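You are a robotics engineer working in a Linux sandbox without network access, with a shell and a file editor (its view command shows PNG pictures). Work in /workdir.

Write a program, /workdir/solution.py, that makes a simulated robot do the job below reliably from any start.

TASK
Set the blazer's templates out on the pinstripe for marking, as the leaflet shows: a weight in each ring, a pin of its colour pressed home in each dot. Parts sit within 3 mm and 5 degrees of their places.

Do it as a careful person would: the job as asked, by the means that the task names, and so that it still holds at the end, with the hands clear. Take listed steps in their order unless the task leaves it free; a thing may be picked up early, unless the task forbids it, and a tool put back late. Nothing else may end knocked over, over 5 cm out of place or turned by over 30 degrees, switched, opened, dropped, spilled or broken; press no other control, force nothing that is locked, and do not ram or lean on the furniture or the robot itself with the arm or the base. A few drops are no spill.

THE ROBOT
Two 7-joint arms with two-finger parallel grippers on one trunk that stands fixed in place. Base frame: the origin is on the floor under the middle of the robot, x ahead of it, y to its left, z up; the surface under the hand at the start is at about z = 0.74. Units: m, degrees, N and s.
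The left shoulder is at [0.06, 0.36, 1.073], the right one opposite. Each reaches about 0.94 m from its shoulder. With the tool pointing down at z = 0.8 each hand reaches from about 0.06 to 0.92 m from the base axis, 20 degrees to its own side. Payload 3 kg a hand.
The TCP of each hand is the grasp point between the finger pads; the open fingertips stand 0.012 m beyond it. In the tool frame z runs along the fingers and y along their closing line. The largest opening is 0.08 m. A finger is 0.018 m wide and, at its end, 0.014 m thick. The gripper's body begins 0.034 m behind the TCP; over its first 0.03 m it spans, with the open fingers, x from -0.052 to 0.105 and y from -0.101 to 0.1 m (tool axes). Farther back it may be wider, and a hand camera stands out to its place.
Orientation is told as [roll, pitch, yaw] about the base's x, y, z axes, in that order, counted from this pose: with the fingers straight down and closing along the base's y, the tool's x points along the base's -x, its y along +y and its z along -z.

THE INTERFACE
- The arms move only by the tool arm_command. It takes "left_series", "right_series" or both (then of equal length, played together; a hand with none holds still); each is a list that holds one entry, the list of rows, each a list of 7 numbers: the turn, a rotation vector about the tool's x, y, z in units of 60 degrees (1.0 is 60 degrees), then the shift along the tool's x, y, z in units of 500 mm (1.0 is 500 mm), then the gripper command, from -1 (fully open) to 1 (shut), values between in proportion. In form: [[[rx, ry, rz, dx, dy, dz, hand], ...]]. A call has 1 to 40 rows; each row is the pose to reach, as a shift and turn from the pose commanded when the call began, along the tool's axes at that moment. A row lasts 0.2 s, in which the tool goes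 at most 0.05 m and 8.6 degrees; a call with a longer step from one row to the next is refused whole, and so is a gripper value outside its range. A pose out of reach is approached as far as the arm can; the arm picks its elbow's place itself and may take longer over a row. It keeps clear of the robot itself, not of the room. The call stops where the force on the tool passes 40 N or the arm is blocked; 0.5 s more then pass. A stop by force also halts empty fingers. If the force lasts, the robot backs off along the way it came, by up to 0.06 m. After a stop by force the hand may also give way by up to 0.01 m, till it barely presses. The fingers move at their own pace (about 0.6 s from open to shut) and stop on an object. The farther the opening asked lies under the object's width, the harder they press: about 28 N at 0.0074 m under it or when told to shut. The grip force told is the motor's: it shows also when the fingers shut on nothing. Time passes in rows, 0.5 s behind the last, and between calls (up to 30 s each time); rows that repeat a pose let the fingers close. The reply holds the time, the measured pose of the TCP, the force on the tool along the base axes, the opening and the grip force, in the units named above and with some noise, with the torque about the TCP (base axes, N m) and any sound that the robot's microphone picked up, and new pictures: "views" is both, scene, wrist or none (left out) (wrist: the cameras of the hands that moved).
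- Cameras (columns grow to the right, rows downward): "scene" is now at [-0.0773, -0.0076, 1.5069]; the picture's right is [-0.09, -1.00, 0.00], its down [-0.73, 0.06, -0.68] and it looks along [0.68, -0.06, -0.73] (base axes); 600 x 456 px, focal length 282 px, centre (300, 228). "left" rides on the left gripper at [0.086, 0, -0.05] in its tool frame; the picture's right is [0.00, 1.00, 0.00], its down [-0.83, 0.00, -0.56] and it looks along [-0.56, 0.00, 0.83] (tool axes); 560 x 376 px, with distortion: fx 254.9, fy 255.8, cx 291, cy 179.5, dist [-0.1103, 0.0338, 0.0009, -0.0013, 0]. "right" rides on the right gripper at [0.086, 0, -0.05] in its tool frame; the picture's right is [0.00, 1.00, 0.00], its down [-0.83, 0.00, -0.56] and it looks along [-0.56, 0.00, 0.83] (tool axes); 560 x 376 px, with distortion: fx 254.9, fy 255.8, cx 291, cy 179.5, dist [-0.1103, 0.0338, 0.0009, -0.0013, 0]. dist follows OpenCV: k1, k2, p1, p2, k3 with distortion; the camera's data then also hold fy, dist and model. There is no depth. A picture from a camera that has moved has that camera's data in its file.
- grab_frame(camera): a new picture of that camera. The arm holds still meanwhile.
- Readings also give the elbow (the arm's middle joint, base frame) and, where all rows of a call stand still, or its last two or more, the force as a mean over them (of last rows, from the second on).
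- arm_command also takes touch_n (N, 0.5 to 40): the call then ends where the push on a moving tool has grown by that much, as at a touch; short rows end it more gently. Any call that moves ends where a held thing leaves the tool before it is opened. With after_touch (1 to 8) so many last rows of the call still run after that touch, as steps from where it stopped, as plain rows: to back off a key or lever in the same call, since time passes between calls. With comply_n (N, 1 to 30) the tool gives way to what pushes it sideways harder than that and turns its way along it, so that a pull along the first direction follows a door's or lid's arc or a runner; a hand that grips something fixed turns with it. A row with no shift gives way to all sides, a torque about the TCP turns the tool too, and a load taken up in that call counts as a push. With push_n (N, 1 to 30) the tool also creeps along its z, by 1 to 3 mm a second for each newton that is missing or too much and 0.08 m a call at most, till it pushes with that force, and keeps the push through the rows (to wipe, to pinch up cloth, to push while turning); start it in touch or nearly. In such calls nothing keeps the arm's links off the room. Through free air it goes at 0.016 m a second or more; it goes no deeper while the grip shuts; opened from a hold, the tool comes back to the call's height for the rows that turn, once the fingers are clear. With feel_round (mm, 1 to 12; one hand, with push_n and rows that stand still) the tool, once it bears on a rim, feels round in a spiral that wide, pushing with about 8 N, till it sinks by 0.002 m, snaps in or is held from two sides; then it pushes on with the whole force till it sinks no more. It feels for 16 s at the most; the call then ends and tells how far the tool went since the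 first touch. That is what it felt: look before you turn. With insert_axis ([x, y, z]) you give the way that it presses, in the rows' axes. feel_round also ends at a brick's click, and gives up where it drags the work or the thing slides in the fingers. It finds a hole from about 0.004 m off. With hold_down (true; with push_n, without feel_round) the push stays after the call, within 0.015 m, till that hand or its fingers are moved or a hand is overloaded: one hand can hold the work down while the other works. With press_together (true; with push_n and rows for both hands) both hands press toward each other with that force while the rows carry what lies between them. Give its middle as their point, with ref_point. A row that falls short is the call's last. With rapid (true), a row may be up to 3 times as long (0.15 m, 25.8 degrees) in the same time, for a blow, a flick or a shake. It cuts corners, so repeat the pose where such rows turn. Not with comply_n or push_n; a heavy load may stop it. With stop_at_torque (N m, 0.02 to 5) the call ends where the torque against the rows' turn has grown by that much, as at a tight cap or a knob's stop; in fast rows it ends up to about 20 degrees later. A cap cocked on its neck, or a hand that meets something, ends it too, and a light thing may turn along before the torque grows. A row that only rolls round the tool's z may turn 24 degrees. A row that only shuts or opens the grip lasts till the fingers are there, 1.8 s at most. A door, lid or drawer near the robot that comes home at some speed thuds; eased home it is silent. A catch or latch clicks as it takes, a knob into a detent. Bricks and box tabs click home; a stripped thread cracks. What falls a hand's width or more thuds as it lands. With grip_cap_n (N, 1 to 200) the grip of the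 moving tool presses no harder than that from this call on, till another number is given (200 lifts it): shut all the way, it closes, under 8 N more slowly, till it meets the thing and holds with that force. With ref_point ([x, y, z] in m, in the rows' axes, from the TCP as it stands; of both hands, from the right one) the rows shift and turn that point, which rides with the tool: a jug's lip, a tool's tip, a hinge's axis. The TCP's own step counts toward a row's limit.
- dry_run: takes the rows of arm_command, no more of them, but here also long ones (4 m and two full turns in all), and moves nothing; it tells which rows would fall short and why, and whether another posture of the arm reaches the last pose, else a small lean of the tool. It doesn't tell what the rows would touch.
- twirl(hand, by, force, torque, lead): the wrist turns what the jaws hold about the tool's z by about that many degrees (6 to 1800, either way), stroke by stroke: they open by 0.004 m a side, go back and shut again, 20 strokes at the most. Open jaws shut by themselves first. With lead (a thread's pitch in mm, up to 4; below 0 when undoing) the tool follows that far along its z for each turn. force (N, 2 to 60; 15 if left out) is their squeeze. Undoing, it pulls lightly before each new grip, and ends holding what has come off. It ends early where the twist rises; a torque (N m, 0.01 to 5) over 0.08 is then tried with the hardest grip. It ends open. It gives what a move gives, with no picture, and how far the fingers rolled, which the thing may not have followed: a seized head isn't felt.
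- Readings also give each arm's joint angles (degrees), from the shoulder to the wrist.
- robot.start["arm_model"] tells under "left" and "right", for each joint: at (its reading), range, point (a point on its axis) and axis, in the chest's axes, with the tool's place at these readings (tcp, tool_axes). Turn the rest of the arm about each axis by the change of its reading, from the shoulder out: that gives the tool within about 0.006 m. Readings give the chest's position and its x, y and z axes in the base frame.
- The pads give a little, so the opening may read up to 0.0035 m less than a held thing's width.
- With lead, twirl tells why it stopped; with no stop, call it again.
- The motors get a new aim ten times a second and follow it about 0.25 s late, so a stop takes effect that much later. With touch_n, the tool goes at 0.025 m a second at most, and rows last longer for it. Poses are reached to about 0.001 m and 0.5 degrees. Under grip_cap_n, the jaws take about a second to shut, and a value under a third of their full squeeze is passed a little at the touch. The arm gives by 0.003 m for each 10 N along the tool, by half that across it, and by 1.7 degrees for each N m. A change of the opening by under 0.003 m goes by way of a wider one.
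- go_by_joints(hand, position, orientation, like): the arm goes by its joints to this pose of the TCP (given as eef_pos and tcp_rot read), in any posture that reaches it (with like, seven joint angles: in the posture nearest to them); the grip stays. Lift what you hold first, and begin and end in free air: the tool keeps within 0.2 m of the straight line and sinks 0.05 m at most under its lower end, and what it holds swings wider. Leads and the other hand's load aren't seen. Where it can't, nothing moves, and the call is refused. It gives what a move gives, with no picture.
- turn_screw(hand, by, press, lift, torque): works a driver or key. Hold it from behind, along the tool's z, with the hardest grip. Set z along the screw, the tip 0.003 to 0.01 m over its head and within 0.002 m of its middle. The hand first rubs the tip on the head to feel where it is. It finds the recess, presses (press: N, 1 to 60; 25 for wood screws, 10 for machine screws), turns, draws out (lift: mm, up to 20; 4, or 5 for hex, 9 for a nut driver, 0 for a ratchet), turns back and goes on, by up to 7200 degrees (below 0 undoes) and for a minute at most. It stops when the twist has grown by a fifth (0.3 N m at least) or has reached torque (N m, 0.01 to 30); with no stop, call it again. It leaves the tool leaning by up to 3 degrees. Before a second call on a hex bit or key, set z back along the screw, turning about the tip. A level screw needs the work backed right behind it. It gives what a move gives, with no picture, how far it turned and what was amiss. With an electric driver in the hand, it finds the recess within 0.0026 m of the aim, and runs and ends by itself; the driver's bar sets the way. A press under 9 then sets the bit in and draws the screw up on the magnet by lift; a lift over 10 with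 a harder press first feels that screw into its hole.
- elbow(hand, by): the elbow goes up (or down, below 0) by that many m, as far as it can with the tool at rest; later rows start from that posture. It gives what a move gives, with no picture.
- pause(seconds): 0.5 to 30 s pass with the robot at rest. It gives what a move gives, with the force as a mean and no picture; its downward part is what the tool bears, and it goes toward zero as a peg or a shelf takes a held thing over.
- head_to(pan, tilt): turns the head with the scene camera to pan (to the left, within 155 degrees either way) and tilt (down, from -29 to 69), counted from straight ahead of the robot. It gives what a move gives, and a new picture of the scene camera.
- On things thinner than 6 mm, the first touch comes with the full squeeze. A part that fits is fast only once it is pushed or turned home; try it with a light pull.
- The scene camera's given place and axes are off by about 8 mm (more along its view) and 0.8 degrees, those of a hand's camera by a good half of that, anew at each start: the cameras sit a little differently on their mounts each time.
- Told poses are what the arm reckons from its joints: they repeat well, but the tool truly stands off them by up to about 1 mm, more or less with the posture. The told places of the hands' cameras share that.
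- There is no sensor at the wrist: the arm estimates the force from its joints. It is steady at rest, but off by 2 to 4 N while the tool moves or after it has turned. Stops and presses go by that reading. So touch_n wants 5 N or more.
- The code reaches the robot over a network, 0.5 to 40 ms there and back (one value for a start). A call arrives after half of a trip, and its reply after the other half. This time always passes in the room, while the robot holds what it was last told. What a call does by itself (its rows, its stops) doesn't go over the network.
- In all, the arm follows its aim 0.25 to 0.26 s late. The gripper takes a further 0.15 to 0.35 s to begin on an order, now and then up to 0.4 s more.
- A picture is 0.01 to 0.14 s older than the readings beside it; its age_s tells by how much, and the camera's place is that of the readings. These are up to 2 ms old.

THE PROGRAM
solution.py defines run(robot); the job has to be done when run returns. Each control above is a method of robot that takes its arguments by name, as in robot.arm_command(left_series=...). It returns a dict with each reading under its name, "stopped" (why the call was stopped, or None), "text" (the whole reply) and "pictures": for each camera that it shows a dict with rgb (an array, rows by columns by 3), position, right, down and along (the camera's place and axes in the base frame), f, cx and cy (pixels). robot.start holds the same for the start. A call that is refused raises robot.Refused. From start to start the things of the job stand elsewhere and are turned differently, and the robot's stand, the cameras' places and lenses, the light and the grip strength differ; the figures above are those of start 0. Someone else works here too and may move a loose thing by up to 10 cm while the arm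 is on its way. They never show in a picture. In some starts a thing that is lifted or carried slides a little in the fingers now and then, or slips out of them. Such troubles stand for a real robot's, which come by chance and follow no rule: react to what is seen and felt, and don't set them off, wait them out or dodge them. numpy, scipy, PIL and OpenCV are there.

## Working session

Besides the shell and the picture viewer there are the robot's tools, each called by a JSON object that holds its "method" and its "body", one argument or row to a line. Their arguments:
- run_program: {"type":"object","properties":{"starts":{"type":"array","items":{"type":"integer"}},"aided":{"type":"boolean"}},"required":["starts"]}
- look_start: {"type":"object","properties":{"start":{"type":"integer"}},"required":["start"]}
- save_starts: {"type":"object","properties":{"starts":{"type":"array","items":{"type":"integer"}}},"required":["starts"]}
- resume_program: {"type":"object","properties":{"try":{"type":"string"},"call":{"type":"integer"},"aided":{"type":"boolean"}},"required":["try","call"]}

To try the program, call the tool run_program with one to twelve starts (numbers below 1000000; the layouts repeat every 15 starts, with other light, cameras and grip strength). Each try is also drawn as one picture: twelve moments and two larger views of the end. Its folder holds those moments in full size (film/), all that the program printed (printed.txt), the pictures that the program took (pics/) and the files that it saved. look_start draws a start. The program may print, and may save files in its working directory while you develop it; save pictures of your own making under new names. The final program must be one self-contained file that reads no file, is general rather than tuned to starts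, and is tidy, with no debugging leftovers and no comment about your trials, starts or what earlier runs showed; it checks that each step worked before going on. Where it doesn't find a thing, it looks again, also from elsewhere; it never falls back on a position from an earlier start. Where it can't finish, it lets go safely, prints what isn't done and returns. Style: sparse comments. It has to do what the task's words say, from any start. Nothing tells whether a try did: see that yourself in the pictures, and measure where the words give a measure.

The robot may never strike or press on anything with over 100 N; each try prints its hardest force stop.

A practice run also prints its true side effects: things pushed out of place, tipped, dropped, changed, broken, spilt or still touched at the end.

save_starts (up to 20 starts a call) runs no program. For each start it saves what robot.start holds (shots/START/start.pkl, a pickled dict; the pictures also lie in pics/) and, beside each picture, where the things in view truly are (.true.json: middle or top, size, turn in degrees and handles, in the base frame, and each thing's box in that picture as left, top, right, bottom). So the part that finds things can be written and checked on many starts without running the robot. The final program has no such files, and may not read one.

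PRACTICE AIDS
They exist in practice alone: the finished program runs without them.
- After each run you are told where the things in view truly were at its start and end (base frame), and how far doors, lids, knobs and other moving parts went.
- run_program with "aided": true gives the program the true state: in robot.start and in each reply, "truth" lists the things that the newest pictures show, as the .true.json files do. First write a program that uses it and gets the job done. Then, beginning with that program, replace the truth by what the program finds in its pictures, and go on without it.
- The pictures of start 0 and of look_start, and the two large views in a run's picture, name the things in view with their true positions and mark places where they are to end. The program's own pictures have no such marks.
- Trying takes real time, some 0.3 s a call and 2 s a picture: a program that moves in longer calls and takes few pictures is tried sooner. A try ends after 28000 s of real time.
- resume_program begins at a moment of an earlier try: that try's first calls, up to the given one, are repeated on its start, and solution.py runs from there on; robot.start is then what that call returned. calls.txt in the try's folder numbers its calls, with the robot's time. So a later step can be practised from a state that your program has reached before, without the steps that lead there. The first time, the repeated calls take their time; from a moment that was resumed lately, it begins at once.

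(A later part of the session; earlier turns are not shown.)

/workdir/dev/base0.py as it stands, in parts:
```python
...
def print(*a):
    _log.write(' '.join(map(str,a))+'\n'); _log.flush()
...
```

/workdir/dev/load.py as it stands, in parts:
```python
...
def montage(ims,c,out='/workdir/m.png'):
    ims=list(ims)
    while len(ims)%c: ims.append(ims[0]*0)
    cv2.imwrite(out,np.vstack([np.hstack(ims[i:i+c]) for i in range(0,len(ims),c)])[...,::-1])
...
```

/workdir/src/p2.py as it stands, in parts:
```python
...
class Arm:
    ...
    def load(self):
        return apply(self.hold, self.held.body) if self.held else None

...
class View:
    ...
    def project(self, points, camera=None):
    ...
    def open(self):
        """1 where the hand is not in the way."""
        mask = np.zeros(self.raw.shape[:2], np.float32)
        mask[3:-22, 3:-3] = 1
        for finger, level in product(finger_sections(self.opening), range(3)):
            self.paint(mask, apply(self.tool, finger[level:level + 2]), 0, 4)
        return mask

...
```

```bash
cd /workdir && cat src/p6.py; cat src/dbg.py; cat ed.py mk.sh
```

```text
# ---------------------------------------------------------------- getting to know the table

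def camera_pose(arm, position, yaw, pitch):
    axes = tool_axes(yaw, pitch)
    return frame(position - axes @ arm.mount[:3, 3], axes)


def balance(arm, colours):
    grey = np.median(colours, 0) + 1.0
    arm.gain = (grey.mean() / grey).astype(np.float32)


def travel(arm, pose):
    trouble = arm.line(pose)
    if trouble and trouble != 'out of reach':
        raise Setback(f'the {arm.name} arm was stopped: {trouble}')


def study_board(arm):
    """Finds the board and calibrates the arm's camera on it; gives the board's pose and the pictures."""
    for x, y in ((0.5, 0.05), (0.45, 0.25), (0.4, -0.05), (0.6, 0.15)):
        travel(arm, camera_pose(arm, np.array([x, arm.side * y, 1.04]), 0, 18))
        views = [arm.look()]
        colours = views[0].raw[:240].reshape(-1, 3)
        balance(arm, colours[colours.min(1) >= np.percentile(colours.min(1), 88)])
        board = find_board(views[0])
        if board is None:
            continue
        for dx, dy, dz, yaw, pitch in ((0, 0.08, 0.085, -45, 0), (-0.05, -0.05, 0.09, 10, -15), (0, 0.04, 0.11, 90, 0),
                                       (-0.02, 0.02, 0.11, 170, 0), (-0.02, 0, 0.12, 170, 30)):
            travel(arm, frame(board[:3, 3] + [dx, arm.side * dy, dz], tool_axes(-arm.side * yaw, pitch)))
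            views.append(arm.look())
        board, share = calibrate(arm, views, board)
        if share > 0.75:
            cloth = apply(board, plan_of(0, BOARD_HALF - 0.02, 0.01).reshape(-1, 3))
            spots = [(view, view.project(cloth)) for view in views]
            balance(arm, np.vstack([np.transpose([sample(plane, pixels[sample(view.open, pixels) > 0.99])
                                                  for plane in view.smooth]) for view, pixels in spots]))
            travel(arm, arm.home)
            return board, views
    raise Setback('the pinstripe was not found')


# ---------------------------------------------------------------- the job

@dataclass(eq=False)
class Step:
    label: str
    name: str
    goal: np.ndarray
    thing: Thing = None  # what has been seen to sit there
    failures: int = 0


def leaflet_steps(scene):
    def on(name, point):
        return scene.place_of(name) @ frame([*point, SHEET])

    return ([Step(f'{name} template', name, scene.place_of(name)) for name in PATTERNS]
            + [Step(f'{pattern.colour} pin in the {name}', pattern.colour, on(name, dot))
               for name, pattern in sorted(PATTERNS.items(), key=lambda item: item[1].colour) for dot in pattern.dots]
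            + [Step(f'weight on the {name}', 'weight', on(name, pattern.ring)) for name, pattern in PATTERNS.items()])


class Job(Mover):
    def __init__(self, robot):
        super().__init__([Arm(robot, 'right'), Arm(robot, 'left')], None)
        self.steps, self.doubt = [], 0
        self.chance = np.random.default_rng(0)

    # -------- looking

    def get_ready(self):
        for arm in self.arms:
            travel(arm, arm.home)
            arm.regain_posture()
        boards, views = zip(*(study_board(arm) for arm in self.arms))
        mean = np.mean(boards, 0)
        for arm, board in zip(self.arms, boards):
            arm.offset = mean[:3, 3] - board[:3, 3]
            arm.aim = shifted(arm.aim, arm.offset)
        self.scene = Scene(frame(mean[:3, 3], euler(yaw=heading(mean[:3, 0]))))
        self.steps = leaflet_steps(self.scene)
        overview = self.survey()
        self.scene.find_furniture(overview + [views[0][0], views[1][0]])
        self.scene.find_things(overview + views[0] + views[1])
        show(self.scene)  #DBG

    def survey(self, scatter=0.0):
        views = []
        places = [(0.17, 0.11, 170, 34), (0.04, 0.33, 0, 10), (-0.13, 0.35, 0, 20), (-0.28, 0.15, 0, 20)]
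        for arm in self.arms:
            self.take_turn(arm)
            for dx, dy, yaw, pitch in [(-0.1, 0.05, 0, 18)] * (scatter > 0) + places:
                eye = self.scene.board.position + [dx, arm.side * dy, 0.28]
                pose = camera_pose(arm, eye + scatter * self.chance.uniform(-1, 1, 3) * [1, 1, 0], -arm.side * yaw, pitch)
                for inward in (0, 0.04, 0.08):
                    nearer = shifted(pose, inward * unit(at_height(arm.home[:3, 3] * [1, 0.5, 1] - eye, 0)))
                    if self.room([nearer], OPEN)[0] > 0.02 and self.way_to(arm, nearer, OPEN, ARMS_APART):
                        self.go(arm, nearer, OPEN)
                        views.append(arm.look())
                        break
        return views

    def look_round(self):
        """Forgets the loose things and finds them anew."""
        views = self.survey(0.035)
        self.scene.things = [step.thing for step in self.steps if step.thing]
        self.scene.find_things(views)
        show(self.scene)  #DBG

    def loose(self):
        return [thing for thing in self.scene.things if all(step.thing is not thing for step in self.steps)]

    def nearer_arm(self, thing):
        return min(self.arms, key=lambda arm: length(arm.chain.points[0] - thing.position)
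                   - 0.08 * (not np.allclose(arm.aim, arm.home, atol=0.01)))

    def study_pin(self, pin):
        arm = self.nearer_arm(pin)
        views = self.look_at(arm, pin, 2)
        share = self.scene.refit(pin, views)
        dbg('study', share, told(pin))  #DBG
        if share < 0.55:
            raise Setback(f'a {pin.name} pin is no longer where it was')
        pin.sure = self.scene.find_needle(pin, views) > 0.3
        dbg('needle', getattr(pin, 'needle', None), told(pin))  #DBG

    def sits(self, step, thing, views):
        """Whether the pictures show the thing in the step's place."""
        sheet, pin = isinstance(thing, Template), isinstance(thing, Pin)
        spread = [0.01, 0.01, 0.003, 0.05, 0.05, 0.1 * sheet] if sheet or pin else None
        share = fit(thing, views, self.scene.obstacles(), spread, (7, 4, 2, 2))
        miss = inverse(step.goal) @ thing.pose
        dbg('sits', step.label, 'share %.2f' % share, miss[:3, 3] * 1e3, 'tilt %.1f yaw %.1f' % (tilt(miss), heading(miss[:3, 0])), told(thing))  #DBG
        return (share > 0.5 and length(miss[:2, 3]) < 0.002 and miss[2, 3] < 0.002
                and tilt(miss) < (5 if pin else 2) and not (sheet and abs(heading(miss[:3, 0])) > 2))

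    # -------- taking and putting down

    def goals_at(self, step):
        yaws = [0] if step.name in PATTERNS else range(0, 360, 15)
        return [(0, step.goal @ frame(axes=euler(yaw=yaw))) for yaw in yaws]

    def goals_aside(self, thing, hold):
        """Free places in front of the board that both hands reach. A pin is laid down there."""
        axes = thing.pose[:3, :3]
        if isinstance(thing, Pin) and abs(hold[2, 2]) > 0.9:
            axes = tool_axes(pitch=50) @ hold[:3, :3]
        hand = frame(axes=axes) @ inverse(hold)
        depth = min((thing.body @ axes[2]).min(), apply(hand, finger_points(0.04))[:, 2].min() - 0.001)
        lengthwise = heading(axes[:, 2]) if isinstance(thing, Pin) else heading(axes[:, 1])
        goals = []
        for ahead, y, yaw in product((0.18, 0.22, 0.26), np.linspace(-0.18, 0.18, 7), range(0, 360, 30)):
            spot = np.array([self.scene.board.position[0] - ahead, y, self.scene.table - depth])
            goal = frame(spot, euler(yaw=yaw - lengthwise) @ axes)
            room = self.scene.room(apply(goal, thing.body), [thing], 0.07).min()
            if room > 0.015 and spot[0] > self.scene.low[0] + thing.size:
                goals.append((10 * ahead + 8 * abs(y) + abs(wrap(2 * yaw)) / 90 - 60 * room, goal))
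        return goals

    def choose_goal(self, arm, thing, hold, goals, start, joints):
        """The best of the poses to which the arm can bring the thing, or None."""
        options = [Grasp(arm, goal @ inverse(hold), 0.03, cost) for cost, goal in goals]
        for option in options:
            option.cost += 0.4 * length(turn_of(start[:3, :3].T @ option.pose[:3, :3])) + self.doubt * self.chance.random()
        options = [option for option in options if arm.chain.may_reach(option.pose)]
        for option in islice(self.best_first(options, thing), 12):
            above = shifted(option.pose, HOVER * UP)
            way = self.route(arm, start, joints, above, 0.015, apply(hold, thing.body), [thing])
            posture = way and self.follow(arm, way[1], segment(above, option.pose))
            if posture is not None and arm.chain.slack(posture) > 8:
                return option.pose @ hold
        return None

    def can_pin(self, arm, pin, step):
        hold = frame(0.026 * UP, DOWNWARD)
        return self.choose_goal(arm, pin, hold, self.goals_at(step), arm.aim, arm.joints) is not None

    def choose_grasp(self, thing, step):
        """The best grasp that leads on to the step's place or, failing that, to a place aside."""
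        flat_pin = isinstance(thing, Pin) and not thing.standing
        kind = lying_grasps if flat_pin else standing_grasps if isinstance(thing, Pin) else knob_grasps
        grasps = [Grasp(arm, *found) for found in kind(thing) for arm in self.arms if arm.chain.may_reach(found[0])]
        givers = [arm for arm in self.arms
                  if step and (not flat_pin or thing.sure and self.can_pin(self.other(arm), thing, step))]
        grasps = ([grasp for grasp in grasps if grasp.ready and grasp.arm in givers]
                  + [replace(grasp, ready=False, cost=grasp.cost + 3) for grasp in grasps])
        for grasp in grasps:
            turning = length(turn_of(grasp.arm.aim[:3, :3].T @ grasp.pose[:3, :3]))
            grasp.cost += 0.15 * turning + self.doubt * self.chance.random()
        for grasp in islice(self.best_first(grasps, thing), 500):
            above = shifted(grasp.pose, 0.045 * thing.way_out)
            way = self.way_to(grasp.arm, above, grasp.width)
            posture = way and self.follow(grasp.arm, way[1], segment(above, grasp.pose))
            if posture is None or self.room(segment(above, grasp.pose, 0.008), grasp.width, but=[thing]).min() < 0:
                continue
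            hold = inverse(grasp.pose) @ thing.pose
            if not grasp.ready or flat_pin or self.choose_goal(
                    grasp.arm, thing, hold, self.goals_at(step), above, way[1]) is not None:
                dbg('grasp', thing.name, grasp.arm.name, 'cost %.1f room %.1f w %.0f yaw %.0f lean %.0f' % (grasp.cost, grasp.room * 1e3, grasp.width * 1e3, heading(-grasp.pose[:3, 0]), 180 - tilt(grasp.pose)), grasp.ready)  #DBG
                return grasp
        raise Setback(f'no hand can get at the {thing.name}')

    def lower(self, arm, pose, slow=0.005, touch=9):
        """Goes to the pose, the last part slowly, till it touches something; gives the way that is left."""
        way = arm.aim[:3, 3] - pose[:3, 3]
        near = shifted(pose, unit(way) * min(slow, length(way)))
        stopped = arm.play(segment(arm.aim, near, 0.005) + segment(near, pose, 0.0015), touch_n=touch)
        return length(arm.pose[:3, 3] - pose[:3, 3]) if stopped else 0.0

    def pick(self, thing, step=None):
        if isinstance(thing, Pin):
            self.study_pin(thing)
            for arm in self.arms:
                self.park(arm)
        for _ in range(3):
            grasp = self.choose_grasp(thing, step)
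            arm, seen = grasp.arm, copy(thing)
            self.take_turn(arm)
            self.go(arm, shifted(grasp.pose, 0.045 * thing.way_out), max(grasp.width, 0.045))
            view = arm.look()
            share = fit(seen, [view], self.scene.obstacles(thing), thing.sliding, (7, 4, 2))
            moved = at_height(seen.position - thing.position, 0)
            dbg('hover', 'share %.2f' % share, moved * 1e3, told(seen))  #DBG
            if share < 0.55:
                if not thing.shows_in(view, self.scene.obstacles(thing)):
                    raise Setback(f'the {thing.name} is no longer where it was')
                break
            thing.pose = seen.pose
            if length(moved) < 0.0025:
                grasp.pose = shifted(grasp.pose, moved)
                break
        else:
            raise Setback(f'the {thing.name} keeps moving')
        arm.grip(grasp.width)
        left = self.lower(arm, grasp.pose)
        if left > 0.0025:
            raise Setback(f'the fingers met something beside the {thing.name}')
        if left:
            arm.nudge(0.001 * UP)
        arm.grip(0, grasp.force)
        dbg('gripped', arm.opening, arm.force)  #DBG
        if arm.opening < 0.007:
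            raise Setback(f'the fingers missed the {thing.name}')
        arm.held, arm.hold = thing, inverse(arm.pose) @ thing.pose
        self.scene.things.remove(thing)
        free = shifted(arm.aim, 0.016 * thing.way_out)
        if arm.play(segment(arm.aim, free, 0.003) + segment(free, shifted(free, 0.02 * UP), 0.01)):
            raise Setback(f'the {thing.name} did not come up')
        if grasp.ready:
            arm.grip(0)
        self.check_hold(arm)
        return grasp

    def check_hold(self, arm):
        if arm.opening < 0.007:
            raise Setback(f'the {arm.held.name} slipped out')

    def measure_hold(self, arm):
        """Looks how the thing sits in the fingers."""
        view, thing = arm.look(), arm.held
        self.check_hold(arm)
        thing.pose = view.tool @ arm.hold
        share = fit(thing, [view], spread=thing.in_hand, reaches=(12, 6, 3, 2))
        dbg('in hand', thing.name, 'share %.2f' % share, arm.hold[:3, 3] * 1e3, (inverse(view.tool) @ thing.pose)[:3, 3] * 1e3, 'turn', np.degrees(turn_of((inverse(view.tool) @ thing.pose @ inverse(arm.hold))[:3, :3])), told(thing))  #DBG
        if share > 0.45:
            arm.hold = inverse(view.tool) @ thing.pose
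        return share > 0.45

    def bring(self, arm, goals):
        """Carries the thing to just above the best of the goals, and gives that goal."""
        goal = self.choose_goal(arm, arm.held, arm.hold, goals, arm.aim, arm.joints)
        if goal is None:
            raise Setback(f'the {arm.held.name} cannot be brought there')
        self.take_turn(arm)
        self.go(arm, shifted(goal @ inverse(arm.hold), HOVER * UP))
        return goal

    def release(self, arm):
        thing, arm.held = arm.held, None
        thing.pose = arm.pose @ arm.hold
        arm.grip(min(arm.opening + 0.014, OPEN))
        arm.nudge(0.04 * UP, 0.008)
        self.scene.things.append(thing)

    def put_aside(self, arm):
        thing = arm.held
        goal = self.bring(arm, self.goals_aside(thing, arm.hold))
        self.lower(arm, goal @ inverse(arm.hold))
        self.release(arm)
        if isinstance(thing, Pin):
            thing.pose = lying(at_height(thing.middle, self.scene.table + PIN_RADIUS), heading(-thing.pose[:3, 2]))
            views = self.look_at(arm, thing, 1)
            self.scene.things.remove(thing)
            self.scene.find_pins(views)

    def lay(self, arm, step):
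        """Sets a template on its pegs or a weight in its ring."""
        goal = self.bring(arm, self.goals_at(step))
        sheet = isinstance(arm.held, Template)
        for _ in range(6):
            if not self.measure_hold(arm) and sheet:
                break
            above = shifted(goal @ inverse(arm.hold), HOVER * UP)
            change = length(apply(above, arm.load) - apply(arm.aim, arm.load)).max()
            arm.line(above, 0.005)
            if change < 0.005:
                left = self.lower(arm, goal @ inverse(arm.hold), 0.014 if sheet else 0.006, 8)
                dbg('laid', left, arm.force, (arm.pose[:3, 3] - (goal @ inverse(arm.hold))[:3, 3]) * 1e3)  #DBG
                if left < 0.003:
                    return self.release(arm)
                arm.line(above, 0.005)
        raise Setback(f'the {step.label} would not go down')

    # -------- pins

    def hand_over(self, giver):
        """The other hand takes the pin by the top of its head."""
        taker, pin = self.other(giver), giver.held
        giver.hold = frame(giver.hold[:3, 3] * [1, 0, 1], euler(pitch=-90))
        hold = frame((HEAD + FINGERTIP - 0.011) * UP, euler(roll=180))
        self.park(taker)
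        for height, ahead, y in product((0.08, 0.11, 0.15), (0.17, 0.21), (0.1, 0.16, 0.04, -0.05)):
            offer = frame([self.scene.board.position[0] - ahead, y, self.scene.table + height],
                          tool_axes(-giver.side * 90, -45))
            meeting = offer @ giver.hold @ inverse(hold)
            if self.room([offer, meeting], 0.03).min() > 0.01 and self.way_to(giver, offer):
                break
        self.go(giver, offer)
        self.go(taker, meeting @ frame(-0.13 * UP), 0.034)
        if not (self.free_for(giver, offer @ frame(-0.13 * UP)) and self.free_for(taker, meeting)):
            raise Setback('the elbows have no room for passing the pin')
        taker.line(meeting @ frame(-0.025 * UP), 0.025)
        views = [giver.look(), taker.look()]
        self.check_hold(giver)
        pin.pose = views[0].tool @ giver.hold
        share = fit(pin, views, spread=[0.002, 0.001, 0.002, 0.03, 0.03, 0], reaches=(7, 4, 2))
        dbg('offer', 'share %.2f' % share, giver.hold[:3, 3] * 1e3, (inverse(views[0].tool) @ pin.pose)[:3, 3] * 1e3, np.degrees(turn_of((inverse(views[0].tool) @ pin.pose @ inverse(giver.hold))[:3, :3])), told(pin))  #DBG
        if self.lower(taker, giver.pose @ giver.hold @ inverse(hold)) > 0.003:
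            raise Setback('the hands met')
        taker.grip(0)
        dbg('taken', taker.opening, taker.force)  #DBG
        if taker.opening < 0.008:
            raise Setback('the second hand missed the pin')
        giver.held, taker.held, taker.hold = None, pin, inverse(taker.pose) @ giver.pose @ giver.hold
        taker.hold[1, 3] = 0
        giver.grip(0.034)
        giver.line(giver.aim @ frame(-0.13 * UP), 0.02)
        self.check_hold(taker)
        return taker

    def press_in(self, arm, step):
        goal = self.bring(arm, self.goals_at(step))
        self.measure_hold(arm)
        for dx, dy in ((0, 0), (1.3, 0), (-1.3, 0), (0, 1.3), (0, -1.3), (2.5, 0), (-2.5, 0)):
            home = goal @ inverse(arm.hold) @ frame([dx / 1000, dy / 1000, 0])
            lag = np.zeros(3)
            for height in (0.018, 0.0165, 0.015, 0.0135):
                arm.line(shifted(home, height * UP + lag), 0.003)
                lag += 0.7 * at_height(home[:3, 3] - arm.pose[:3, 3], 0)
            f0 = arm.force
            for height in np.arange(0.012, -0.009, -0.001):
                arm.line(shifted(home, height * UP + lag), 0.003)
                dbg('  down %.0f' % (height * 1e3), (arm.pose[:3, 3] - home[:3, 3]) * 1e3, arm.force - f0)
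                if (arm.force - f0)[2] > (12 if arm.pose[2, 3] - home[2, 3] > 0.007 else 22):
                    break
            self.measure_hold(arm) if 0 else arm.look()
            dbg(told(arm.held))
            if arm.pose[2, 3] - home[2, 3] < 0.005:
                arm.nudge(0.005 * UP)
                return self.release(arm)
            arm.line(shifted(home, 0.019 * UP + lag), 0.003)
        raise Setback('the needle found no hole')

    # -------- the steps

    def in_the_way(self, step, thing):
        there = copy(thing)
        there.pose = step.goal
        return [other for other in self.loose() if other is not thing and there.distance(
            at_height(apply(other.pose, other.body), there.position[2] + 0.001)).min() < 0.004]

    def attempt(self, step):
        """Takes one thing a stage nearer to finishing the step."""
        things = [thing for thing in self.loose() if thing.name == step.name]
        if not things:
            raise Setback(f'nothing was found for the {step.label}')
        front = self.scene.board.position - [0.18, 0, 0]
        thing = min(things, key=lambda each: min(length(each.position - step.goal[:3, 3]), length(each.position - front))
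                    + 0.05 * self.doubt * self.chance.random())
        blocking = self.in_the_way(step, thing)
        grasp = self.pick(blocking[0]) if blocking else self.pick(thing, step)
        arm = grasp.arm
        if not grasp.ready:
            return self.put_aside(arm)
        if isinstance(thing, Pin):
            arm = arm if thing.standing else self.hand_over(arm)
            self.press_in(arm, step)
        else:
            self.lay(arm, step)
        if self.sits(step, thing, self.look_at(arm, thing, 2)):
            step.thing = thing

    def recover(self):
        """Brings both hands clear and empty."""
        for arm in sorted(self.arms, key=lambda each: each.held is not None):
            if arm.held and arm.opening < 0.007:
                arm.held = None
            if not arm.held:
                arm.grip(min(max(arm.width, arm.opening + 0.01), OPEN))
            if length(arm.aim[:3, 3] - self.other(arm).aim[:3, 3]) < 0.14:
                arm.line(arm.aim @ frame(-0.12 * UP), 0.02)
            arm.nudge(max(self.scene.table + 0.09 - arm.aim[2, 3], 0) * UP)
        for arm in self.arms:
            if arm.held:
                self.put_aside(arm)

    def work(self):
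        self.get_ready()
        for step in self.steps[:6]:
            for tries in range(8):
                if step.thing or step.failures > 1:
                    break
                dbg('=====', step.label)  #DBG
                self.doubt = step.failures
                try:
                    for arm in self.arms:
                        self.park(arm)
                    self.attempt(step)
                except Setback as setback:
                    dbg('SETBACK', setback)  #DBG
                    step.failures += 1
                    self.recover()
                    self.look_round()


def run(robot):
    Job(robot).work()

# ---- dev only
import pickle as _pk, time as _tm
np.set_printoptions(suppress=True, linewidth=200, precision=2)
_S = {'n': 0, 'log': None, 'truth': None, 'time': 0, 'calls': 0}
def dbg(*a):
    if _S['log'] is None: return print(*a)
    _S['log'].write('%5.0f c%d v%d ' % (_S['time'], _S['calls'], _S['n']) + ' '.join(map(str, a)) + '\n'); _S['log'].flush()
def keep(view, picture):
    if _S['log'] is None: return
    _S['n'] += 1; a = view.arm; view.n = _S['n']
    pic = dict(picture); pic['rgb'] = cv2.imencode('.png', picture['rgb'])[1]
    _pk.dump(dict(pic=pic, name=a.name, told=view.told, opening=view.opening, mount=a.mount, offset=a.offset, gain=a.gain, truth=_S['truth'], q=a.joints), open('v%03d.pkl' % _S['n'], 'wb'))
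def told(th):
    if isinstance(th,Template): ol=th.pattern.outline; c=apply(th.pose,[*(ol.min(0)+ol.max(0))/2,0.0105]); y=heading(th.pose[:3,0])
    elif isinstance(th,Weight): c=apply(th.pose,0.015*UP); y=None
    else: c=apply(th.pose,0.005*UP); y=None if th.standing else heading(-th.pose[:3,2])-90
    T = [t for t in (_S['truth'] or []) if th.name in t['name']]
    o = '@%s t%.0f' % ((c * 1e3).round().astype(int), tilt(th.pose))
    if not T: return o
    t = min(T, key=lambda t: length(np.array(t['centre']) - c))
    return o + ' ERR %s%s t%s' % (((c - np.array(t['centre'])) * 1e3).round(1), '' if y is None else ' y%.0f' % wrap(y - t['yaw']), t['tilt'])
def show(sc):
    dbg('scene', len(sc.things), len(sc.fixtures), ' '.join('%s%s' % (t.name[:3], (t.position[:2] * 1e3).round().astype(int)) for t in sc.things))
class _Proxy:
    def __init__(s, r): s._r = r; s.start = r.start; s.Refused = r.Refused
    def __getattr__(s, k):
        f = getattr(s._r, k)
        def g(**kw):
            r = f(**kw); _S['calls'] += 1
            _S['time'] = r.get('time', _S['time'])
            if r.get('truth'): _S['truth'] = r['truth']
            odd = [l for l in r['text'].split('\n') if not l.startswith(('left_', 'right_', 'time', 'chest', 'head', 'stops so', 'taken')) and 'joints allow' not in l]
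            if odd: dbg('   >>', ' | '.join(odd)[:230])
            return r
        return g
_run = run
def run(robot):
    _S['log'] = open('log.txt', 'w'); _S['truth'] = robot.start.get('truth')
    _pk.dump({k: v for k, v in robot.start.items()}, open('start.pkl', 'wb'))
    t = _tm.process_time()
    try:
        _run(_Proxy(robot))
    except Exception:
        import traceback; dbg('CRASH', traceback.format_exc()[-1200:]); raise SystemError from None
    dbg('cpu', round(_tm.process_time() - t))
def sub(f,*pairs):
    f='/workdir/src/%s.py'%f; s=open(f).read()
    for a,b in zip(pairs[::2],pairs[1::2]):
        if isinstance(a,tuple):
            i=s.index(a[0]); j=s.index(a[1],i) if a[1] else len(s); s=s[:i]+b+s[j:]
        else:
            assert s.count(a)==1,(s.count(a),a); s=s.replace(a,b)
    open(f,'w').write(s)
cd /workdir; cat src/p[1-6].py src/dbg.py > solution.py; python -c "import solution"
```

```bash
cd /workdir && cat dev/load.py; grep -n "===== blue pin" runs/011_start8/log.txt | head; awk '/===== blue pin/{f=1} f' runs/011_start8/log.txt | head -70 | cut -c1-220
```

```text
import sys,pickle,glob,os; sys.path.insert(0,'/workdir')
import solution as S
from solution import *
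class Rb: pass
def load(folder, final=True, only=None):
    r=Rb(); r.start=pickle.load(open(folder+'/start.pkl','rb')); r.Refused=KeyError
    arms={n:Arm(r,n) for n in ('left','right')}; views=[]; things={}
    for f in sorted(glob.glob(folder+'/v*.pkl')):
        d=pickle.load(open(f,'rb')); a=arms[d['name']]; p=dict(d['pic']); p['rgb']=cv2.imdecode(p['rgb'],1)
        v=View(a,p); v.told=d['told']; v.opening=d['opening']; v.n=int(f[-7:-4]); v.truth=d['truth']; v.q=d['q']; views.append(v)
        a.mount,a.offset,a.gain=d['mount'],d['offset'],d['gain']
        for t in d['truth'] or []:
            if not any(u['name']==t['name'] and length(np.subtract(u['centre'],t['centre']))<0.005 for u in things.values()): things[len(things)]=t
    return r,arms,views,list(things.values())
FOLD={int(f.split('start')[1])%15:f for f in sorted(glob.glob('/workdir/runs/00[78]_start*'))}
def montage(ims,c,out='/workdir/m.png'):
    ims=list(ims)
    while len(ims)%c: ims.append(ims[0]*0)
    cv2.imwrite(out,np.vstack([np.hstack(ims[i:i+c]) for i in range(0,len(ims),c)])[...,::-1])
def prep(k):
    import re
    r,arms,V,T=load(FOLD[k]); B={}
    for l in open(FOLD[k]+'/log.txt'):
        if ' cal ' in l: B[l.split()[4]]=np.array(re.findall(r'\[([^\]]*)\]',l)[2].split(),float)/1e3
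    c=(B['left']+B['right'])/2; board=frame(c,euler(yaw=-90))
    for n,a in arms.items():
        a.offset=c-B[n]; v=[v for v in V if v.arm is a][1]
        P=v.project(apply(board,at_height(grid(np.linspace(-.18,.18,30),np.linspace(-.09,.04,12)),0))).reshape(-1,2).astype(int)
        m=np.median(v.raw[P[:,1],P[:,0]],0); a.gain=(m.mean()/m).astype(np.float32)
    return r,arms,V,T,board
43:  328 c139 v40 ===== blue pin in the flap
76:  425 c198 v49 ===== blue pin in the flap
144:  603 c336 v71 ===== blue pin in the flap
179:  699 c397 v80 ===== blue pin in the flap
249:  880 c538 v102 ===== blue pin in the cuff
282:  972 c597 v111 ===== blue pin in the cuff
353: 1157 c741 v133 ===== blue pin in the cuff
386: 1250 c800 v142 ===== blue pin in the cuff
  328 c139 v40 ===== blue pin in the flap
  341 c144 v42 study 0.95 @[389   1 746] t90 ERR [ 0.8 -0.2 -0.4] y-179 t90
  341 c144 v42 needle (np.float64(1.6453634198717633), np.float64(0.06283271732903198)) @[389   1 746] t90 ERR [ 0.8 -0.2 -0.4] y-179 t90
  345 c145 v42 grasp blue left cost 0.0 room 26.0 w 24 yaw -2 lean 0 True
  351 c147 v43 hover share 0.85 [-0.61 -0.07  0.  ] @[388   1 746] t88 ERR [ 0.2 -0.1 -0.1] y-178 t90
  358 c150 v43 gripped 0.0114 [1.25 1.6  1.38]
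  375 c157 v45 offer share 0.72 [-2.09  0.    8.23] [-5.14  0.59  9.59] [ 0.   -3.08  0.58] @[439  86 820] t42 ERR [ 0.4 -1.3 -0.7] t45
  379 c159 v45 taken 0.0114 [-0.62  1.39 -1.05]
  395 c165 v46 in hand blue share 1.00 [-0.37  0.   24.24] [-4.01 -0.03 24.03] turn [ 0.03 -0.02 -0.  ] @[ 654 -103  785] t0 ERR [ 1.8  2.7 -2.9] t0
  399 c170 v46   down 12 [ 0.34  0.14 11.34] [-0.1 -0.5 -0.4]
  400 c171 v46   down 11 [ 0.24  0.14 10.34] [ 0.7 -0.8 -0.4]
  401 c172 v46   down 10 [0.34 0.04 9.44] [ 0.4 -0.7  0. ]
  402 c173 v46   down 9 [0.34 0.14 8.04] [ 0.4 -0.9  0.2]
  402 c174 v46   down 8 [ 0.24 -0.06  7.24] [ 0.6 -1.  -0.1]
  403 c175 v46   down 7 [0.34 0.04 6.24] [ 0.2 -0.5  0.6]
  404 c176 v46   down 6 [0.64 0.14 5.44] [0.4 0.5 1. ]
  404 c177 v46   down 5 [0.54 0.44 5.04] [0.3 0.9 2.2]
  405 c178 v46   down 4 [0.34 0.64 3.94] [0.1 2.2 3. ]
  406 c179 v46   down 3 [0.44 0.54 3.14] [-1.   0.3  3.8]
  406 c180 v46   down 2 [0.34 0.54 2.94] [-1.   1.8  4.6]
  407 c181 v46   down 1 [0.44 0.54 2.74] [-1.9  0.3  5.5]
  408 c182 v46   down -0 [0.54 0.54 1.94] [-2.4 -0.2  7. ]
  409 c183 v46   down -1 [0.44 0.54 1.44] [-2.9 -0.9  8.5]
  409 c184 v46   down -2 [0.44 0.44 1.04] [-0.4  0.8  8.9]
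  410 c185 v46   down -3 [ 0.64  0.64 -1.06] [-3.2 -0.3  8. ]
  411 c186 v46    >> heard: snap
  411 c186 v46   down -4 [ 0.54  0.74 -1.76] [0.  1.3 8.6]
  411 c187 v46   down -5 [ 0.54  0.74 -1.76] [-0.1  1.2  8.6]
  412 c188 v46   down -6 [ 0.44  0.64 -2.96] [0.5 0.6 8.4]
  413 c189 v46   down -7 [ 0.44  0.64 -2.96] [-0.5 -0.1 11.1]
  414 c190 v46   down -8 [ 0.44  0.64 -2.96] [-1.4 -0.5 13.3]
  414 c191 v47 @[ 654 -103  785] t0 ERR [ 1.8  3.7 20.1] t3
  425 c198 v49 sits blue pin in the flap share 0.64 [ 4.38 -2.51 -0.39] tilt 9.1 yaw -14.9 @[ 651 -109  765] t9 ERR [-1.3 -3.4 -0.1] t1
  425 c198 v49 ===== blue pin in the flap
  426 c199 v49    >> right hand out of reach, approached as far as the arm can: row 1
  426 c199 v49 elbow [ 42.  34. -20. 107.  18.  37. -19.] [ 0.11 -0.8  -0.7 ]
  439 c205 v51 study 0.6625 @[ 649 -106  764] t12 ERR [-2.7 -0.4 -0.6] t1
  439 c205 v51 needle (np.float64(1.6453634198717633), np.float64(0.06283271732903198)) @[ 649 -106  764] t12 ERR [-2.7 -0.4 -0.6] t1
  442 c206 v51 grasp blue left cost 0.7 room 5.5 w 28 yaw -20 lean 12 True
  447 c208 v52 hover share 0.62 [-0.27  0.13  0.  ] @[ 649 -106  764] t12 ERR [-2.9 -0.2 -0.6] t1
  453 c211 v52 gripped 0.0114 [-0.4  -1.86  0.1 ]
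  456 c212 v52    >> heard: pop
  459 c215 v53 in hand blue share 0.44 [ 1.8  -2.11 20.53] [ 0.4  -1.88 19.67] turn [ 0.19  0.09 -0.  ] @[ 656 -104  785] t0 ERR [-1.5 -1.5 -0.7] t11
  463 c220 v53   down 12 [ 0.09 -0.12 12.71] [ 0.2 -1.2  2.4]
  464 c221 v53   down 11 [ 0.19 -0.22 12.71] [-2.1  1.8  5.2]
  464 c222 v53   down 10 [ 0.19 -0.32 12.71] [-3.3  2.3  6.6]
  465 c223 v53   down 9 [ 0.19 -0.22 12.71] [-3.6  1.   8. ]
  466 c224 v53   down 8 [ 0.19 -0.32 12.71] [-5.1  3.4 10.5]
  466 c225 v53   down 7 [ 0.29 -0.22 12.71] [-5.3  2.5 11.6]
  467 c226 v53   down 6 [ 0.29 -0.42 12.71] [-3.5  2.1 12.1]
  468 c227 v54 @[ 656 -104  785] t0 ERR [0.5 1.5 5.3] t11
  474 c233 v54   down 12 [-0.38  0.06 12.71] [-1.4  0.8  3.5]
  474 c234 v54   down 11 [-0.38 -0.04 12.71] [-2.2  1.4  5.4]
  475 c235 v54   down 10 [-0.28 -0.04 12.71] [-2.9  2.   7. ]
  476 c236 v54   down 9 [-0.18 -0.14 12.71] [-3.4  2.5  8.7]
  476 c237 v54   down 8 [-0.18 -0.14 12.71] [-4.   3.  10.5]
  477 c238 v54   down 7 [-0.08 -0.24 12.71] [-4.7  3.7 12.2]
  478 c239 v55 @[ 656 -104  785] t0 ERR [2.5 0.5 5.3] t10
  484 c245 v55   down 12 [ 0.16 -0.2  12.71] [ 1.  -0.1  1.5]
  484 c246 v55   down 11 [ 0.06 -0.2  12.71] [1.2 0.1 2.9]
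  485 c247 v55   down 10 [ 0.06 -0.2  12.71] [0.5 0.7 4.6]
  486 c248 v55   down 9 [ 0.06 -0.2  12.71] [-0.2  1.5  6.3]
  486 c249 v55   down 8 [ 0.06 -0.2  12.71] [-0.9  2.1  8.1]
  487 c250 v55   down 7 [ 0.06 -0.2  12.71] [-1.5  2.7  9.7]
  488 c251 v55   down 6 [ 0.16 -0.3  12.71] [-2.2  3.3 11.4]
  489 c252 v55   down 5 [ 0.16 -0.3  12.71] [-3.1  3.9 13.4]
  489 c253 v56 @[ 656 -104  785] t0 ERR [-0.5  1.5  5.3] t10
  495 c259 v56   down 12 [-0.03  0.14 12.61] [-1.1  0.7  2.6]
  496 c260 v56   down 11 [ 0.07  0.14 12.61] [-1.7  1.3  4.3]
  497 c261 v56   down 10 [ 0.07  0.14 12.61] [-2.3  1.9  6.3]
```

```bash
cd /workdir && ls runs runs/011_start8 | head -50; ls start0 start0/pics; python - <<'E'
import pickle
s=pickle.load(open('runs/011_start8/start.pkl','rb'))
print(s.keys())
for t in s['truth']: print(t)
E
```

```text
runs:
002_start1
003_start0
004_start3
004_start7
004_start8
005_start8
006_start0
006_start1
006_start3
006_start7
007_start17
007_start27
008_start16
008_start18
008_start19
008_start20
008_start21
008_start22
008_start23
008_start24
008_start25
008_start26
008_start28
008_start29
009_start8
010_start8
011_start8

runs/011_start8:
calls.txt
film
film.png
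log.txt
pics
printed.txt
solution.py
start.pkl
v001.pkl
v002.pkl
v003.pkl
v004.pkl
v005.pkl
v006.pkl
v007.pkl
v008.pkl
v009.pkl
v010.pkl
v011.pkl
v012.pkl
start0:
pics

start0/pics:
000_left.json
000_left.png
000_right.json
000_right.png
000_scene.json
000_scene.png
dict_keys(['stopped', 'text', 'time', 'left_eef_pos', 'left_tcp_rot', 'left_contact_force', 'left_ft_torque', 'left_opening', 'left_gripper_force', 'left_joint angles', 'left_elbow', 'right_eef_pos', 'right_tcp_rot', 'right_contact_force', 'right_ft_torque', 'right_opening', 'right_gripper_force', 'right_joint angles', 'right_elbow', 'chest position', 'chest axes', 'head pan, tilt', 'truth', 'pictures', 'arm_model'])
{'name': 'collar template', 'centre': [0.546, 0.229, 0.752], 'size': [0.209, 0.08, 0.021], 'yaw': -163.0, 'tilt': 2, 'foot_top_z': [0.74, 0.764]}
{'name': 'cloth weight', 'centre': [0.788, 0.255, 0.755], 'size': [0.042, 0.042, 0.03], 'yaw': -119.0, 'tilt': 0, 'foot_top_z': [0.74, 0.77]}
{'name': 'flap template', 'centre': [0.663, 0.374, 0.75], 'size': [0.15, 0.068, 0.021], 'yaw': 0.0, 'tilt': 0, 'foot_top_z': [0.74, 0.761]}
{'name': 'cloth weight', 'centre': [0.768, 0.16, 0.755], 'size': [0.042, 0.042, 0.03], 'yaw': 67.0, 'tilt': 0, 'foot_top_z': [0.74, 0.77]}
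{'name': 'cuff template', 'centre': [0.59, -0.474, 0.75], 'size': [0.16, 0.072, 0.021], 'yaw': 143.0, 'tilt': 0, 'foot_top_z': [0.74, 0.761]}
{'name': 'cloth weight', 'centre': [0.782, 0.081, 0.755], 'size': [0.042, 0.042, 0.03], 'yaw': -95.0, 'tilt': 0, 'foot_top_z': [0.74, 0.77]}
{'name': 'lapel template', 'centre': [0.619, -0.321, 0.75], 'size': [0.215, 0.082, 0.021], 'yaw': 174.0, 'tilt': 0, 'foot_top_z': [0.74, 0.761]}
{'name': 'cloth weight', 'centre': [0.777, -0.019, 0.755], 'size': [0.042, 0.042, 0.03], 'yaw': -154.0, 'tilt': 0, 'foot_top_z': [0.74, 0.77]}
{'name': 'red marking pin', 'centre': [0.731, -0.172, 0.746], 'size': [0.012, 0.012, 0.038], 'yaw': 8.0, 'tilt': 90, 'foot_top_z': [0.74, 0.752]}
{'name': 'blue marking pin', 'centre': [0.693, -0.102, 0.765], 'size': [0.012, 0.012, 0.038], 'yaw': 153.0, 'tilt': 0, 'foot_top_z': [0.746, 0.784]}
{'name': 'blue marking pin', 'centre': [0.756, -0.353, 0.746], 'size': [0.012, 0.012, 0.038], 'yaw': 163.0, 'tilt': 90, 'foot_top_z': [0.74, 0.752]}
{'name': 'red marking pin', 'centre': [0.606, -0.102, 0.765], 'size': [0.012, 0.012, 0.038], 'yaw': 27.0, 'tilt': 0, 'foot_top_z': [0.746, 0.784]}
{'name': 'red marking pin', 'centre': [0.874, -0.326, 0.746], 'size': [0.012, 0.012, 0.038], 'yaw': -102.0, 'tilt': 90, 'foot_top_z': [0.74, 0.752]}
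{'name': 'leaflet', 'centre': [0.924, -0.035, 0.873], 'size': [0.42, 0.193, 0.265], 'yaw': -90.0, 'tilt': 0, 'foot_top_z': [0.74, 1.005]}
```

```bash
cd /workdir && head -43 runs/011_start8/log.txt | cut -c1-200; cat > dev/t6.py <<'E'
from load import *
r,arms,V,T=load('/workdir/runs/011_start8')
V={v.n:v for v in V}
ims=[]
for n in (44,45,46,47,48,49,50,51):
    v=V[n]
    c=np.array([0.654,-0.104,0.765]) if n>45 else np.array([.439,.086,.82])
    if n==46: c=c+[0,0,.01]
    p=v.project(c)
    h=45 if n<48 else 35
    im=cv2.getRectSubPix(v.raw,(2*h,2*h),(float(p[0]),float(p[1])))
    ims.append(cv2.resize(im,(360,360),interpolation=cv2.INTER_CUBIC))
montage(ims,4)
E
cd dev && python t6.py
```

```text
    8 c4 v1 board 0.0067837173
   27 c14 v6 cal right [ 0.95 -6.38  3.52] [ 0.03  0.08 -0.43] [609.92 -35.8  756.33] share 0.95 res 0.35
   37 c17 v7 board 0.005414223
   55 c27 v12 cal left [ 1.13  1.64 -6.96] [ 0.17 -0.45 -0.41] [610.29 -34.27 758.37] share 0.95 res 0.24
  104 c45 v20 leaflet 0.92307687 (array([831.11, -33.04, 739.35]), np.float64(-91.0))
  104 c45 v20 leaflet 0.56461537 (array([726.11, 677.96, 739.35]), np.float64(-90.0))
  104 c45 v20 rack 0.45855433
  104 c45 v20 scene 13 12 fla[654 374] lap[ 609 -310] col[548 227] cuf[ 586 -471] wei[777 -18] wei[783  81] wei[768 160] wei[788 255] red[ 880 -326] red[ 731 -167] red[ 606 -103] blu[ 754 -357] blu[ 6
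  104 c45 v20 ===== flap template
  118 c50 v22 study 0.9375 @[ 694 -103  764] t1 ERR [ 0.7 -0.7 -0.6] t0
  118 c50 v22 needle None @[ 694 -103  764] t1 ERR [ 0.7 -0.7 -0.6] t0
  122 c51 v22 grasp blue left cost 3.4 room 10.6 w 28 yaw -50 lean 1 False
  126 c53 v23 hover share 0.97 [-0.67  0.59  0.  ] @[ 693 -102  764] t1 ERR [ 0.1 -0.2 -0.7] t0
  132 c56 v23 gripped 0.0114 [ 1.64  0.37 -0.67]
  149 c63 v24 ===== flap template
  153 c64 v24 grasp flap left cost 0.0 room 26.0 w 40 yaw -0 lean 0 True
  157 c66 v25 hover share 0.99 [0.05 0.6  0.  ] @[662 374 750] t0 ERR [-0.8  0.2  0.3] y1 t0
  163 c69 v25 gripped 0.0144 [-0.89 -0.12  0.25]
  172 c73 v26 in hand flap share 0.90 [ 0.15  0.44 18.14] [-0.17  0.04 18.74] turn [-0.02 -0.1   0.02] @[ 663 -152  787] t0 ERR [ 0.7 -0.1 -1.2] y0 t0
  176 c75 v26 laid 0.0 [-0.4 -0.4  0.9] [ 0.   -0.23  0.09]
  190 c81 v28 sits flap template share 0.99 [ 0.05  0.02 -0.7 ] tilt 0.1 yaw 0.4 @[ 663 -152  767] t0 ERR [ 0.8  0.4 -0.8] y0 t0
  190 c81 v28 ===== collar template
  195 c82 v28 grasp collar left cost 0.1 room 17.4 w 40 yaw 30 lean 0 True
  199 c84 v29 hover share 0.99 [-0.25  0.07  0.  ] @[545 229 751] t1 ERR [-0.7 -0.5 -0.8] y0 t2
  204 c87 v29 gripped 0.0144 [0.03 0.8  0.34]
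  218 c91 v30 in hand collar share 1.00 [ 0.19 -0.22 18.89] [ 0.04 -0.23 19.05] turn [0.81 0.31 0.57] @[662  48 787] t1 ERR [ 0.2 -0.8 -0.6] y-0 t1
  222 c93 v30 laid 0.0 [0.  1.7 0.7] [ 0.04 -0.1   0.18]
  249 c101 v32 sits collar template share 0.99 [ 0.2   0.23 -0.57] tilt 0.9 yaw 0.2 @[662  48 767] t1 ERR [ 0.5 -0.2 -0.8] y0 t0
  249 c101 v32 ===== lapel template
  258 c103 v32 grasp lapel right cost 0.0 room 26.0 w 40 yaw -0 lean 0 True
  261 c105 v33 hover share 1.00 [-0.39 -0.98  0.  ] @[ 618 -321  750] t0 ERR [-0.9 -0.2  0.1] y0 t0
  268 c108 v33 gripped 0.0147 [0.97 0.18 0.31]
  276 c112 v34 in hand lapel share 1.00 [-0.06  0.05 17.7 ] [-0.05  0.14 17.65] turn [-0.   -0.16  0.  ] @[ 559 -125  788] t0 ERR [ 0.5 -0.1 -0.8] y-0 t0
  281 c114 v34 laid 0.0 [ 1.1  1.6 -0.3] [-0.22  0.05  0.51]
  291 c120 v36 sits lapel template share 0.97 [ 0.09 -0.14 -0.22] tilt 0.1 yaw 0.1 @[ 559 -124  768] t0 ERR [ 0.4 -0.5 -0.4] y0 t0
  291 c120 v36 ===== cuff template
  296 c122 v36 grasp cuff right cost 0.1 room 21.0 w 40 yaw 50 lean 0 True
  299 c124 v37 hover share 0.96 [ 0.3  -0.86  0.  ] @[ 590 -474  750] t0 ERR [-0.4 -0.2 -0. ] y-0 t0
  306 c127 v37 gripped 0.0144 [0.   0.69 0.1 ]
  315 c131 v38 in hand cuff share 0.91 [-0.61  0.33 17.23] [-0.45  0.16 17.05] turn [-0.02 -0.02 -0.03] @[559  74 787] t0 ERR [ 0.8  0.4 -0.8] y0 t0
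  320 c133 v38 laid 0.0 [0.2 0.7 0.6] [ 0.63 -0.26  0.21]
  328 c139 v40 sits cuff template share 0.98 [ 0.17  0.64 -0.64] tilt 0.4 yaw 0.1 @[559  75 767] t0 ERR [ 0.9 -0.3 -0.8] y0 t0
  328 c139 v40 ===== blue pin in the flap
```

View /workdir/m.png

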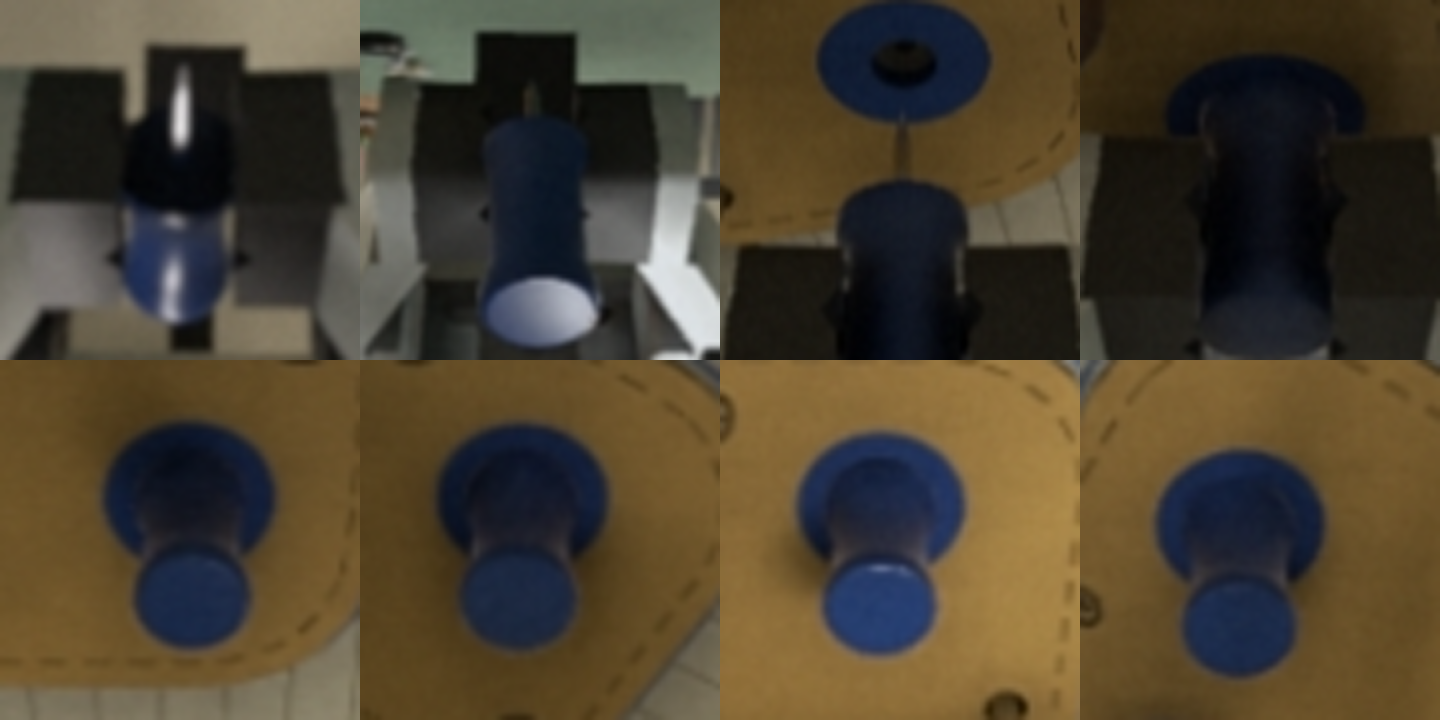

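```bash
cd /workdir && for d in runs/008_* runs/009* runs/010* runs/011*; do echo $d $(stat -c %y $d/start.pkl | cut -c12-19) $(stat -c %y $d/v001.pkl | cut -c12-19) $(stat -c %y $d/log.txt | cut -c12-19) $(stat -c %y $d/film.png | cut -c12-19) $(tail -1 $d/log.txt | cut -c1-40); done; tail -3 runs/011_start8/calls.txt | cut -c1-200; python - <<'E'
import pickle
s=pickle.load(open('/workdir/runs/011_start8/start.pkl','rb'))
print(s['text'][-600:])
E
```

```text
runs/008_start16 22:39:41 22:39:47 22:41:22 00:00:00 89 c48 v22 cpu 6
runs/008_start18 22:39:17 22:39:22 22:41:04 00:00:00 91 c48 v22 cpu 6
runs/008_start19 22:39:19 22:39:24 22:41:06 00:00:00 91 c48 v22 cpu 6
runs/008_start20 22:39:16 22:39:21 22:40:59 00:00:00 89 c48 v22 cpu 6
runs/008_start21 22:39:43 22:39:48 22:41:26 00:00:00 90 c48 v22 cpu 6
runs/008_start22 22:38:57 22:39:02 22:40:40 00:00:00 89 c48 v22 cpu 6
runs/008_start23 22:38:57 22:39:02 22:40:41 00:00:00 89 c48 v22 cpu 5
runs/008_start24 22:39:17 22:39:22 22:41:02 00:00:00 89 c48 v22 cpu 6
runs/008_start25 22:38:57 22:39:01 22:40:38 00:00:00 87 c48 v22 cpu 5
runs/008_start26 22:38:56 22:39:01 22:40:43 00:00:00 90 c48 v22 cpu 7
runs/008_start28 22:39:38 22:39:43 22:41:15 00:00:00 90 c48 v22 cpu 6
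runs/008_start29 22:39:43 22:39:48 22:41:23 00:00:00 90 c48 v22 cpu 6
runs/009_start8 22:57:20 22:57:26 23:03:37 00:00:00
runs/010_start8 23:05:52 23:05:58 23:07:32 00:00:00
runs/011_start8 23:08:38 23:08:45 23:37:41 00:00:00 1422 c931 v164 cpu 48
929 1418.8 s arm_command
930 1421.3 s arm_command
931 1422.0 s arm_command
0, 0.0]
left_ft_torque: [0.0, 0.0, 0.0]
left_opening: 0.0801
left_gripper_force: 0.1
left_joint angles: [18.3, 3.2, 5.2, 119.2, -0.3, 57.6, 23.8]
left_elbow: [0.152, 0.3219, 1.384]
right_eef_pos: [0.6016, -0.3416, 1.0243]
right_tcp_rot: [0.1, -0.1, -0.5]
right_contact_force: [0.0, 0.0, 0.0]
right_ft_torque: [0.0, 0.0, 0.0]
right_opening: 0.0801
right_gripper_force: 0.0
right_joint angles: [1.6, 1.8, 0.3, 123.5, 0.1, 54.6, 2.3]
right_elbow: [0.1522, -0.357, 1.3861]
chest position: [-0.0001, -0.0, 1.073]
chest axes: [[1.0, 0.0, 0.0], [0.0, 1.0, 0.0], [0.0, 0.0, 1.0]]
head pan, tilt: [-6.6, 47.5]
```

```bash
cd /workdir && sed -n 249,260p runs/011_start8/log.txt | cut -c1-200; sed -n 277,282p runs/011_start8/log.txt | cut -c1-200; diff runs/011_start8/solution.py solution.py | head -20
```

```text
  880 c538 v102 ===== blue pin in the cuff
  890 c543 v104 study 0.9125 @[384   2 746] t91 ERR [1.2 0.4 0.4] y1 t90
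  890 c543 v104 needle (np.float64(1.5789036242311343), np.float64(0.0022522863686681807)) @[384   2 746] t91 ERR [1.2 0.4 0.4] y1 t90
  894 c544 v104 grasp blue left cost 0.0 room 26.0 w 24 yaw 1 lean 0 True
  900 c546 v105 hover share 0.90 [-1.15 -0.56  0.  ] @[383   2 747] t89 ERR [0.  0.  0.7] y3 t90
  907 c549 v105 gripped 0.0114 [-0.26  0.86  0.77]
  924 c556 v107 offer share 0.76 [-0.41  0.    7.01] [-3.33  0.78  8.97] [ 0.   -2.74  1.64] @[440  88 819] t42 ERR [ 0.5 -1.3 -1. ] t45
  928 c558 v107 taken 0.0114 [-0.82  0.44 -1.71]
  943 c564 v108 in hand blue share 1.00 [ 0.3   0.   25.27] [-2.57 -0.18 25.13] turn [ 0.02 -0.07  0.  ] @[562  32 786] t0 ERR [ 0.8  2.4 -2.6] t1
  948 c569 v108   down 12 [-0.24 -0.14 12.62] [ 0.3  0.  -0.4]
  948 c570 v108   down 11 [-0.14 -0.34 11.62] [0.1 0.  0.2]
  949 c571 v108   down 10 [-0.04 -0.24 10.72] [ 0.  -0.1  0.1]
  960 c587 v108   down -6 [ 0.46  0.56 -2.08] [1.8 2.7 6.9]
  961 c588 v108   down -7 [ 0.56  0.56 -2.58] [1.5 2.6 6.8]
  962 c589 v108   down -8 [ 0.66  0.86 -3.08] [0.9 2.  8.6]
  962 c590 v109 @[562  32 786] t0 ERR [-0.2  4.4 21.4] t4
  972 c597 v111 sits blue pin in the cuff share 0.66 [ 4.48  3.55 -0.16] tilt 13.3 yaw -0.5 @[565  25 765] t13 ERR [ 3.1 -3.6  0.1] t1
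  972 c597 v111 ===== blue pin in the cuff
```

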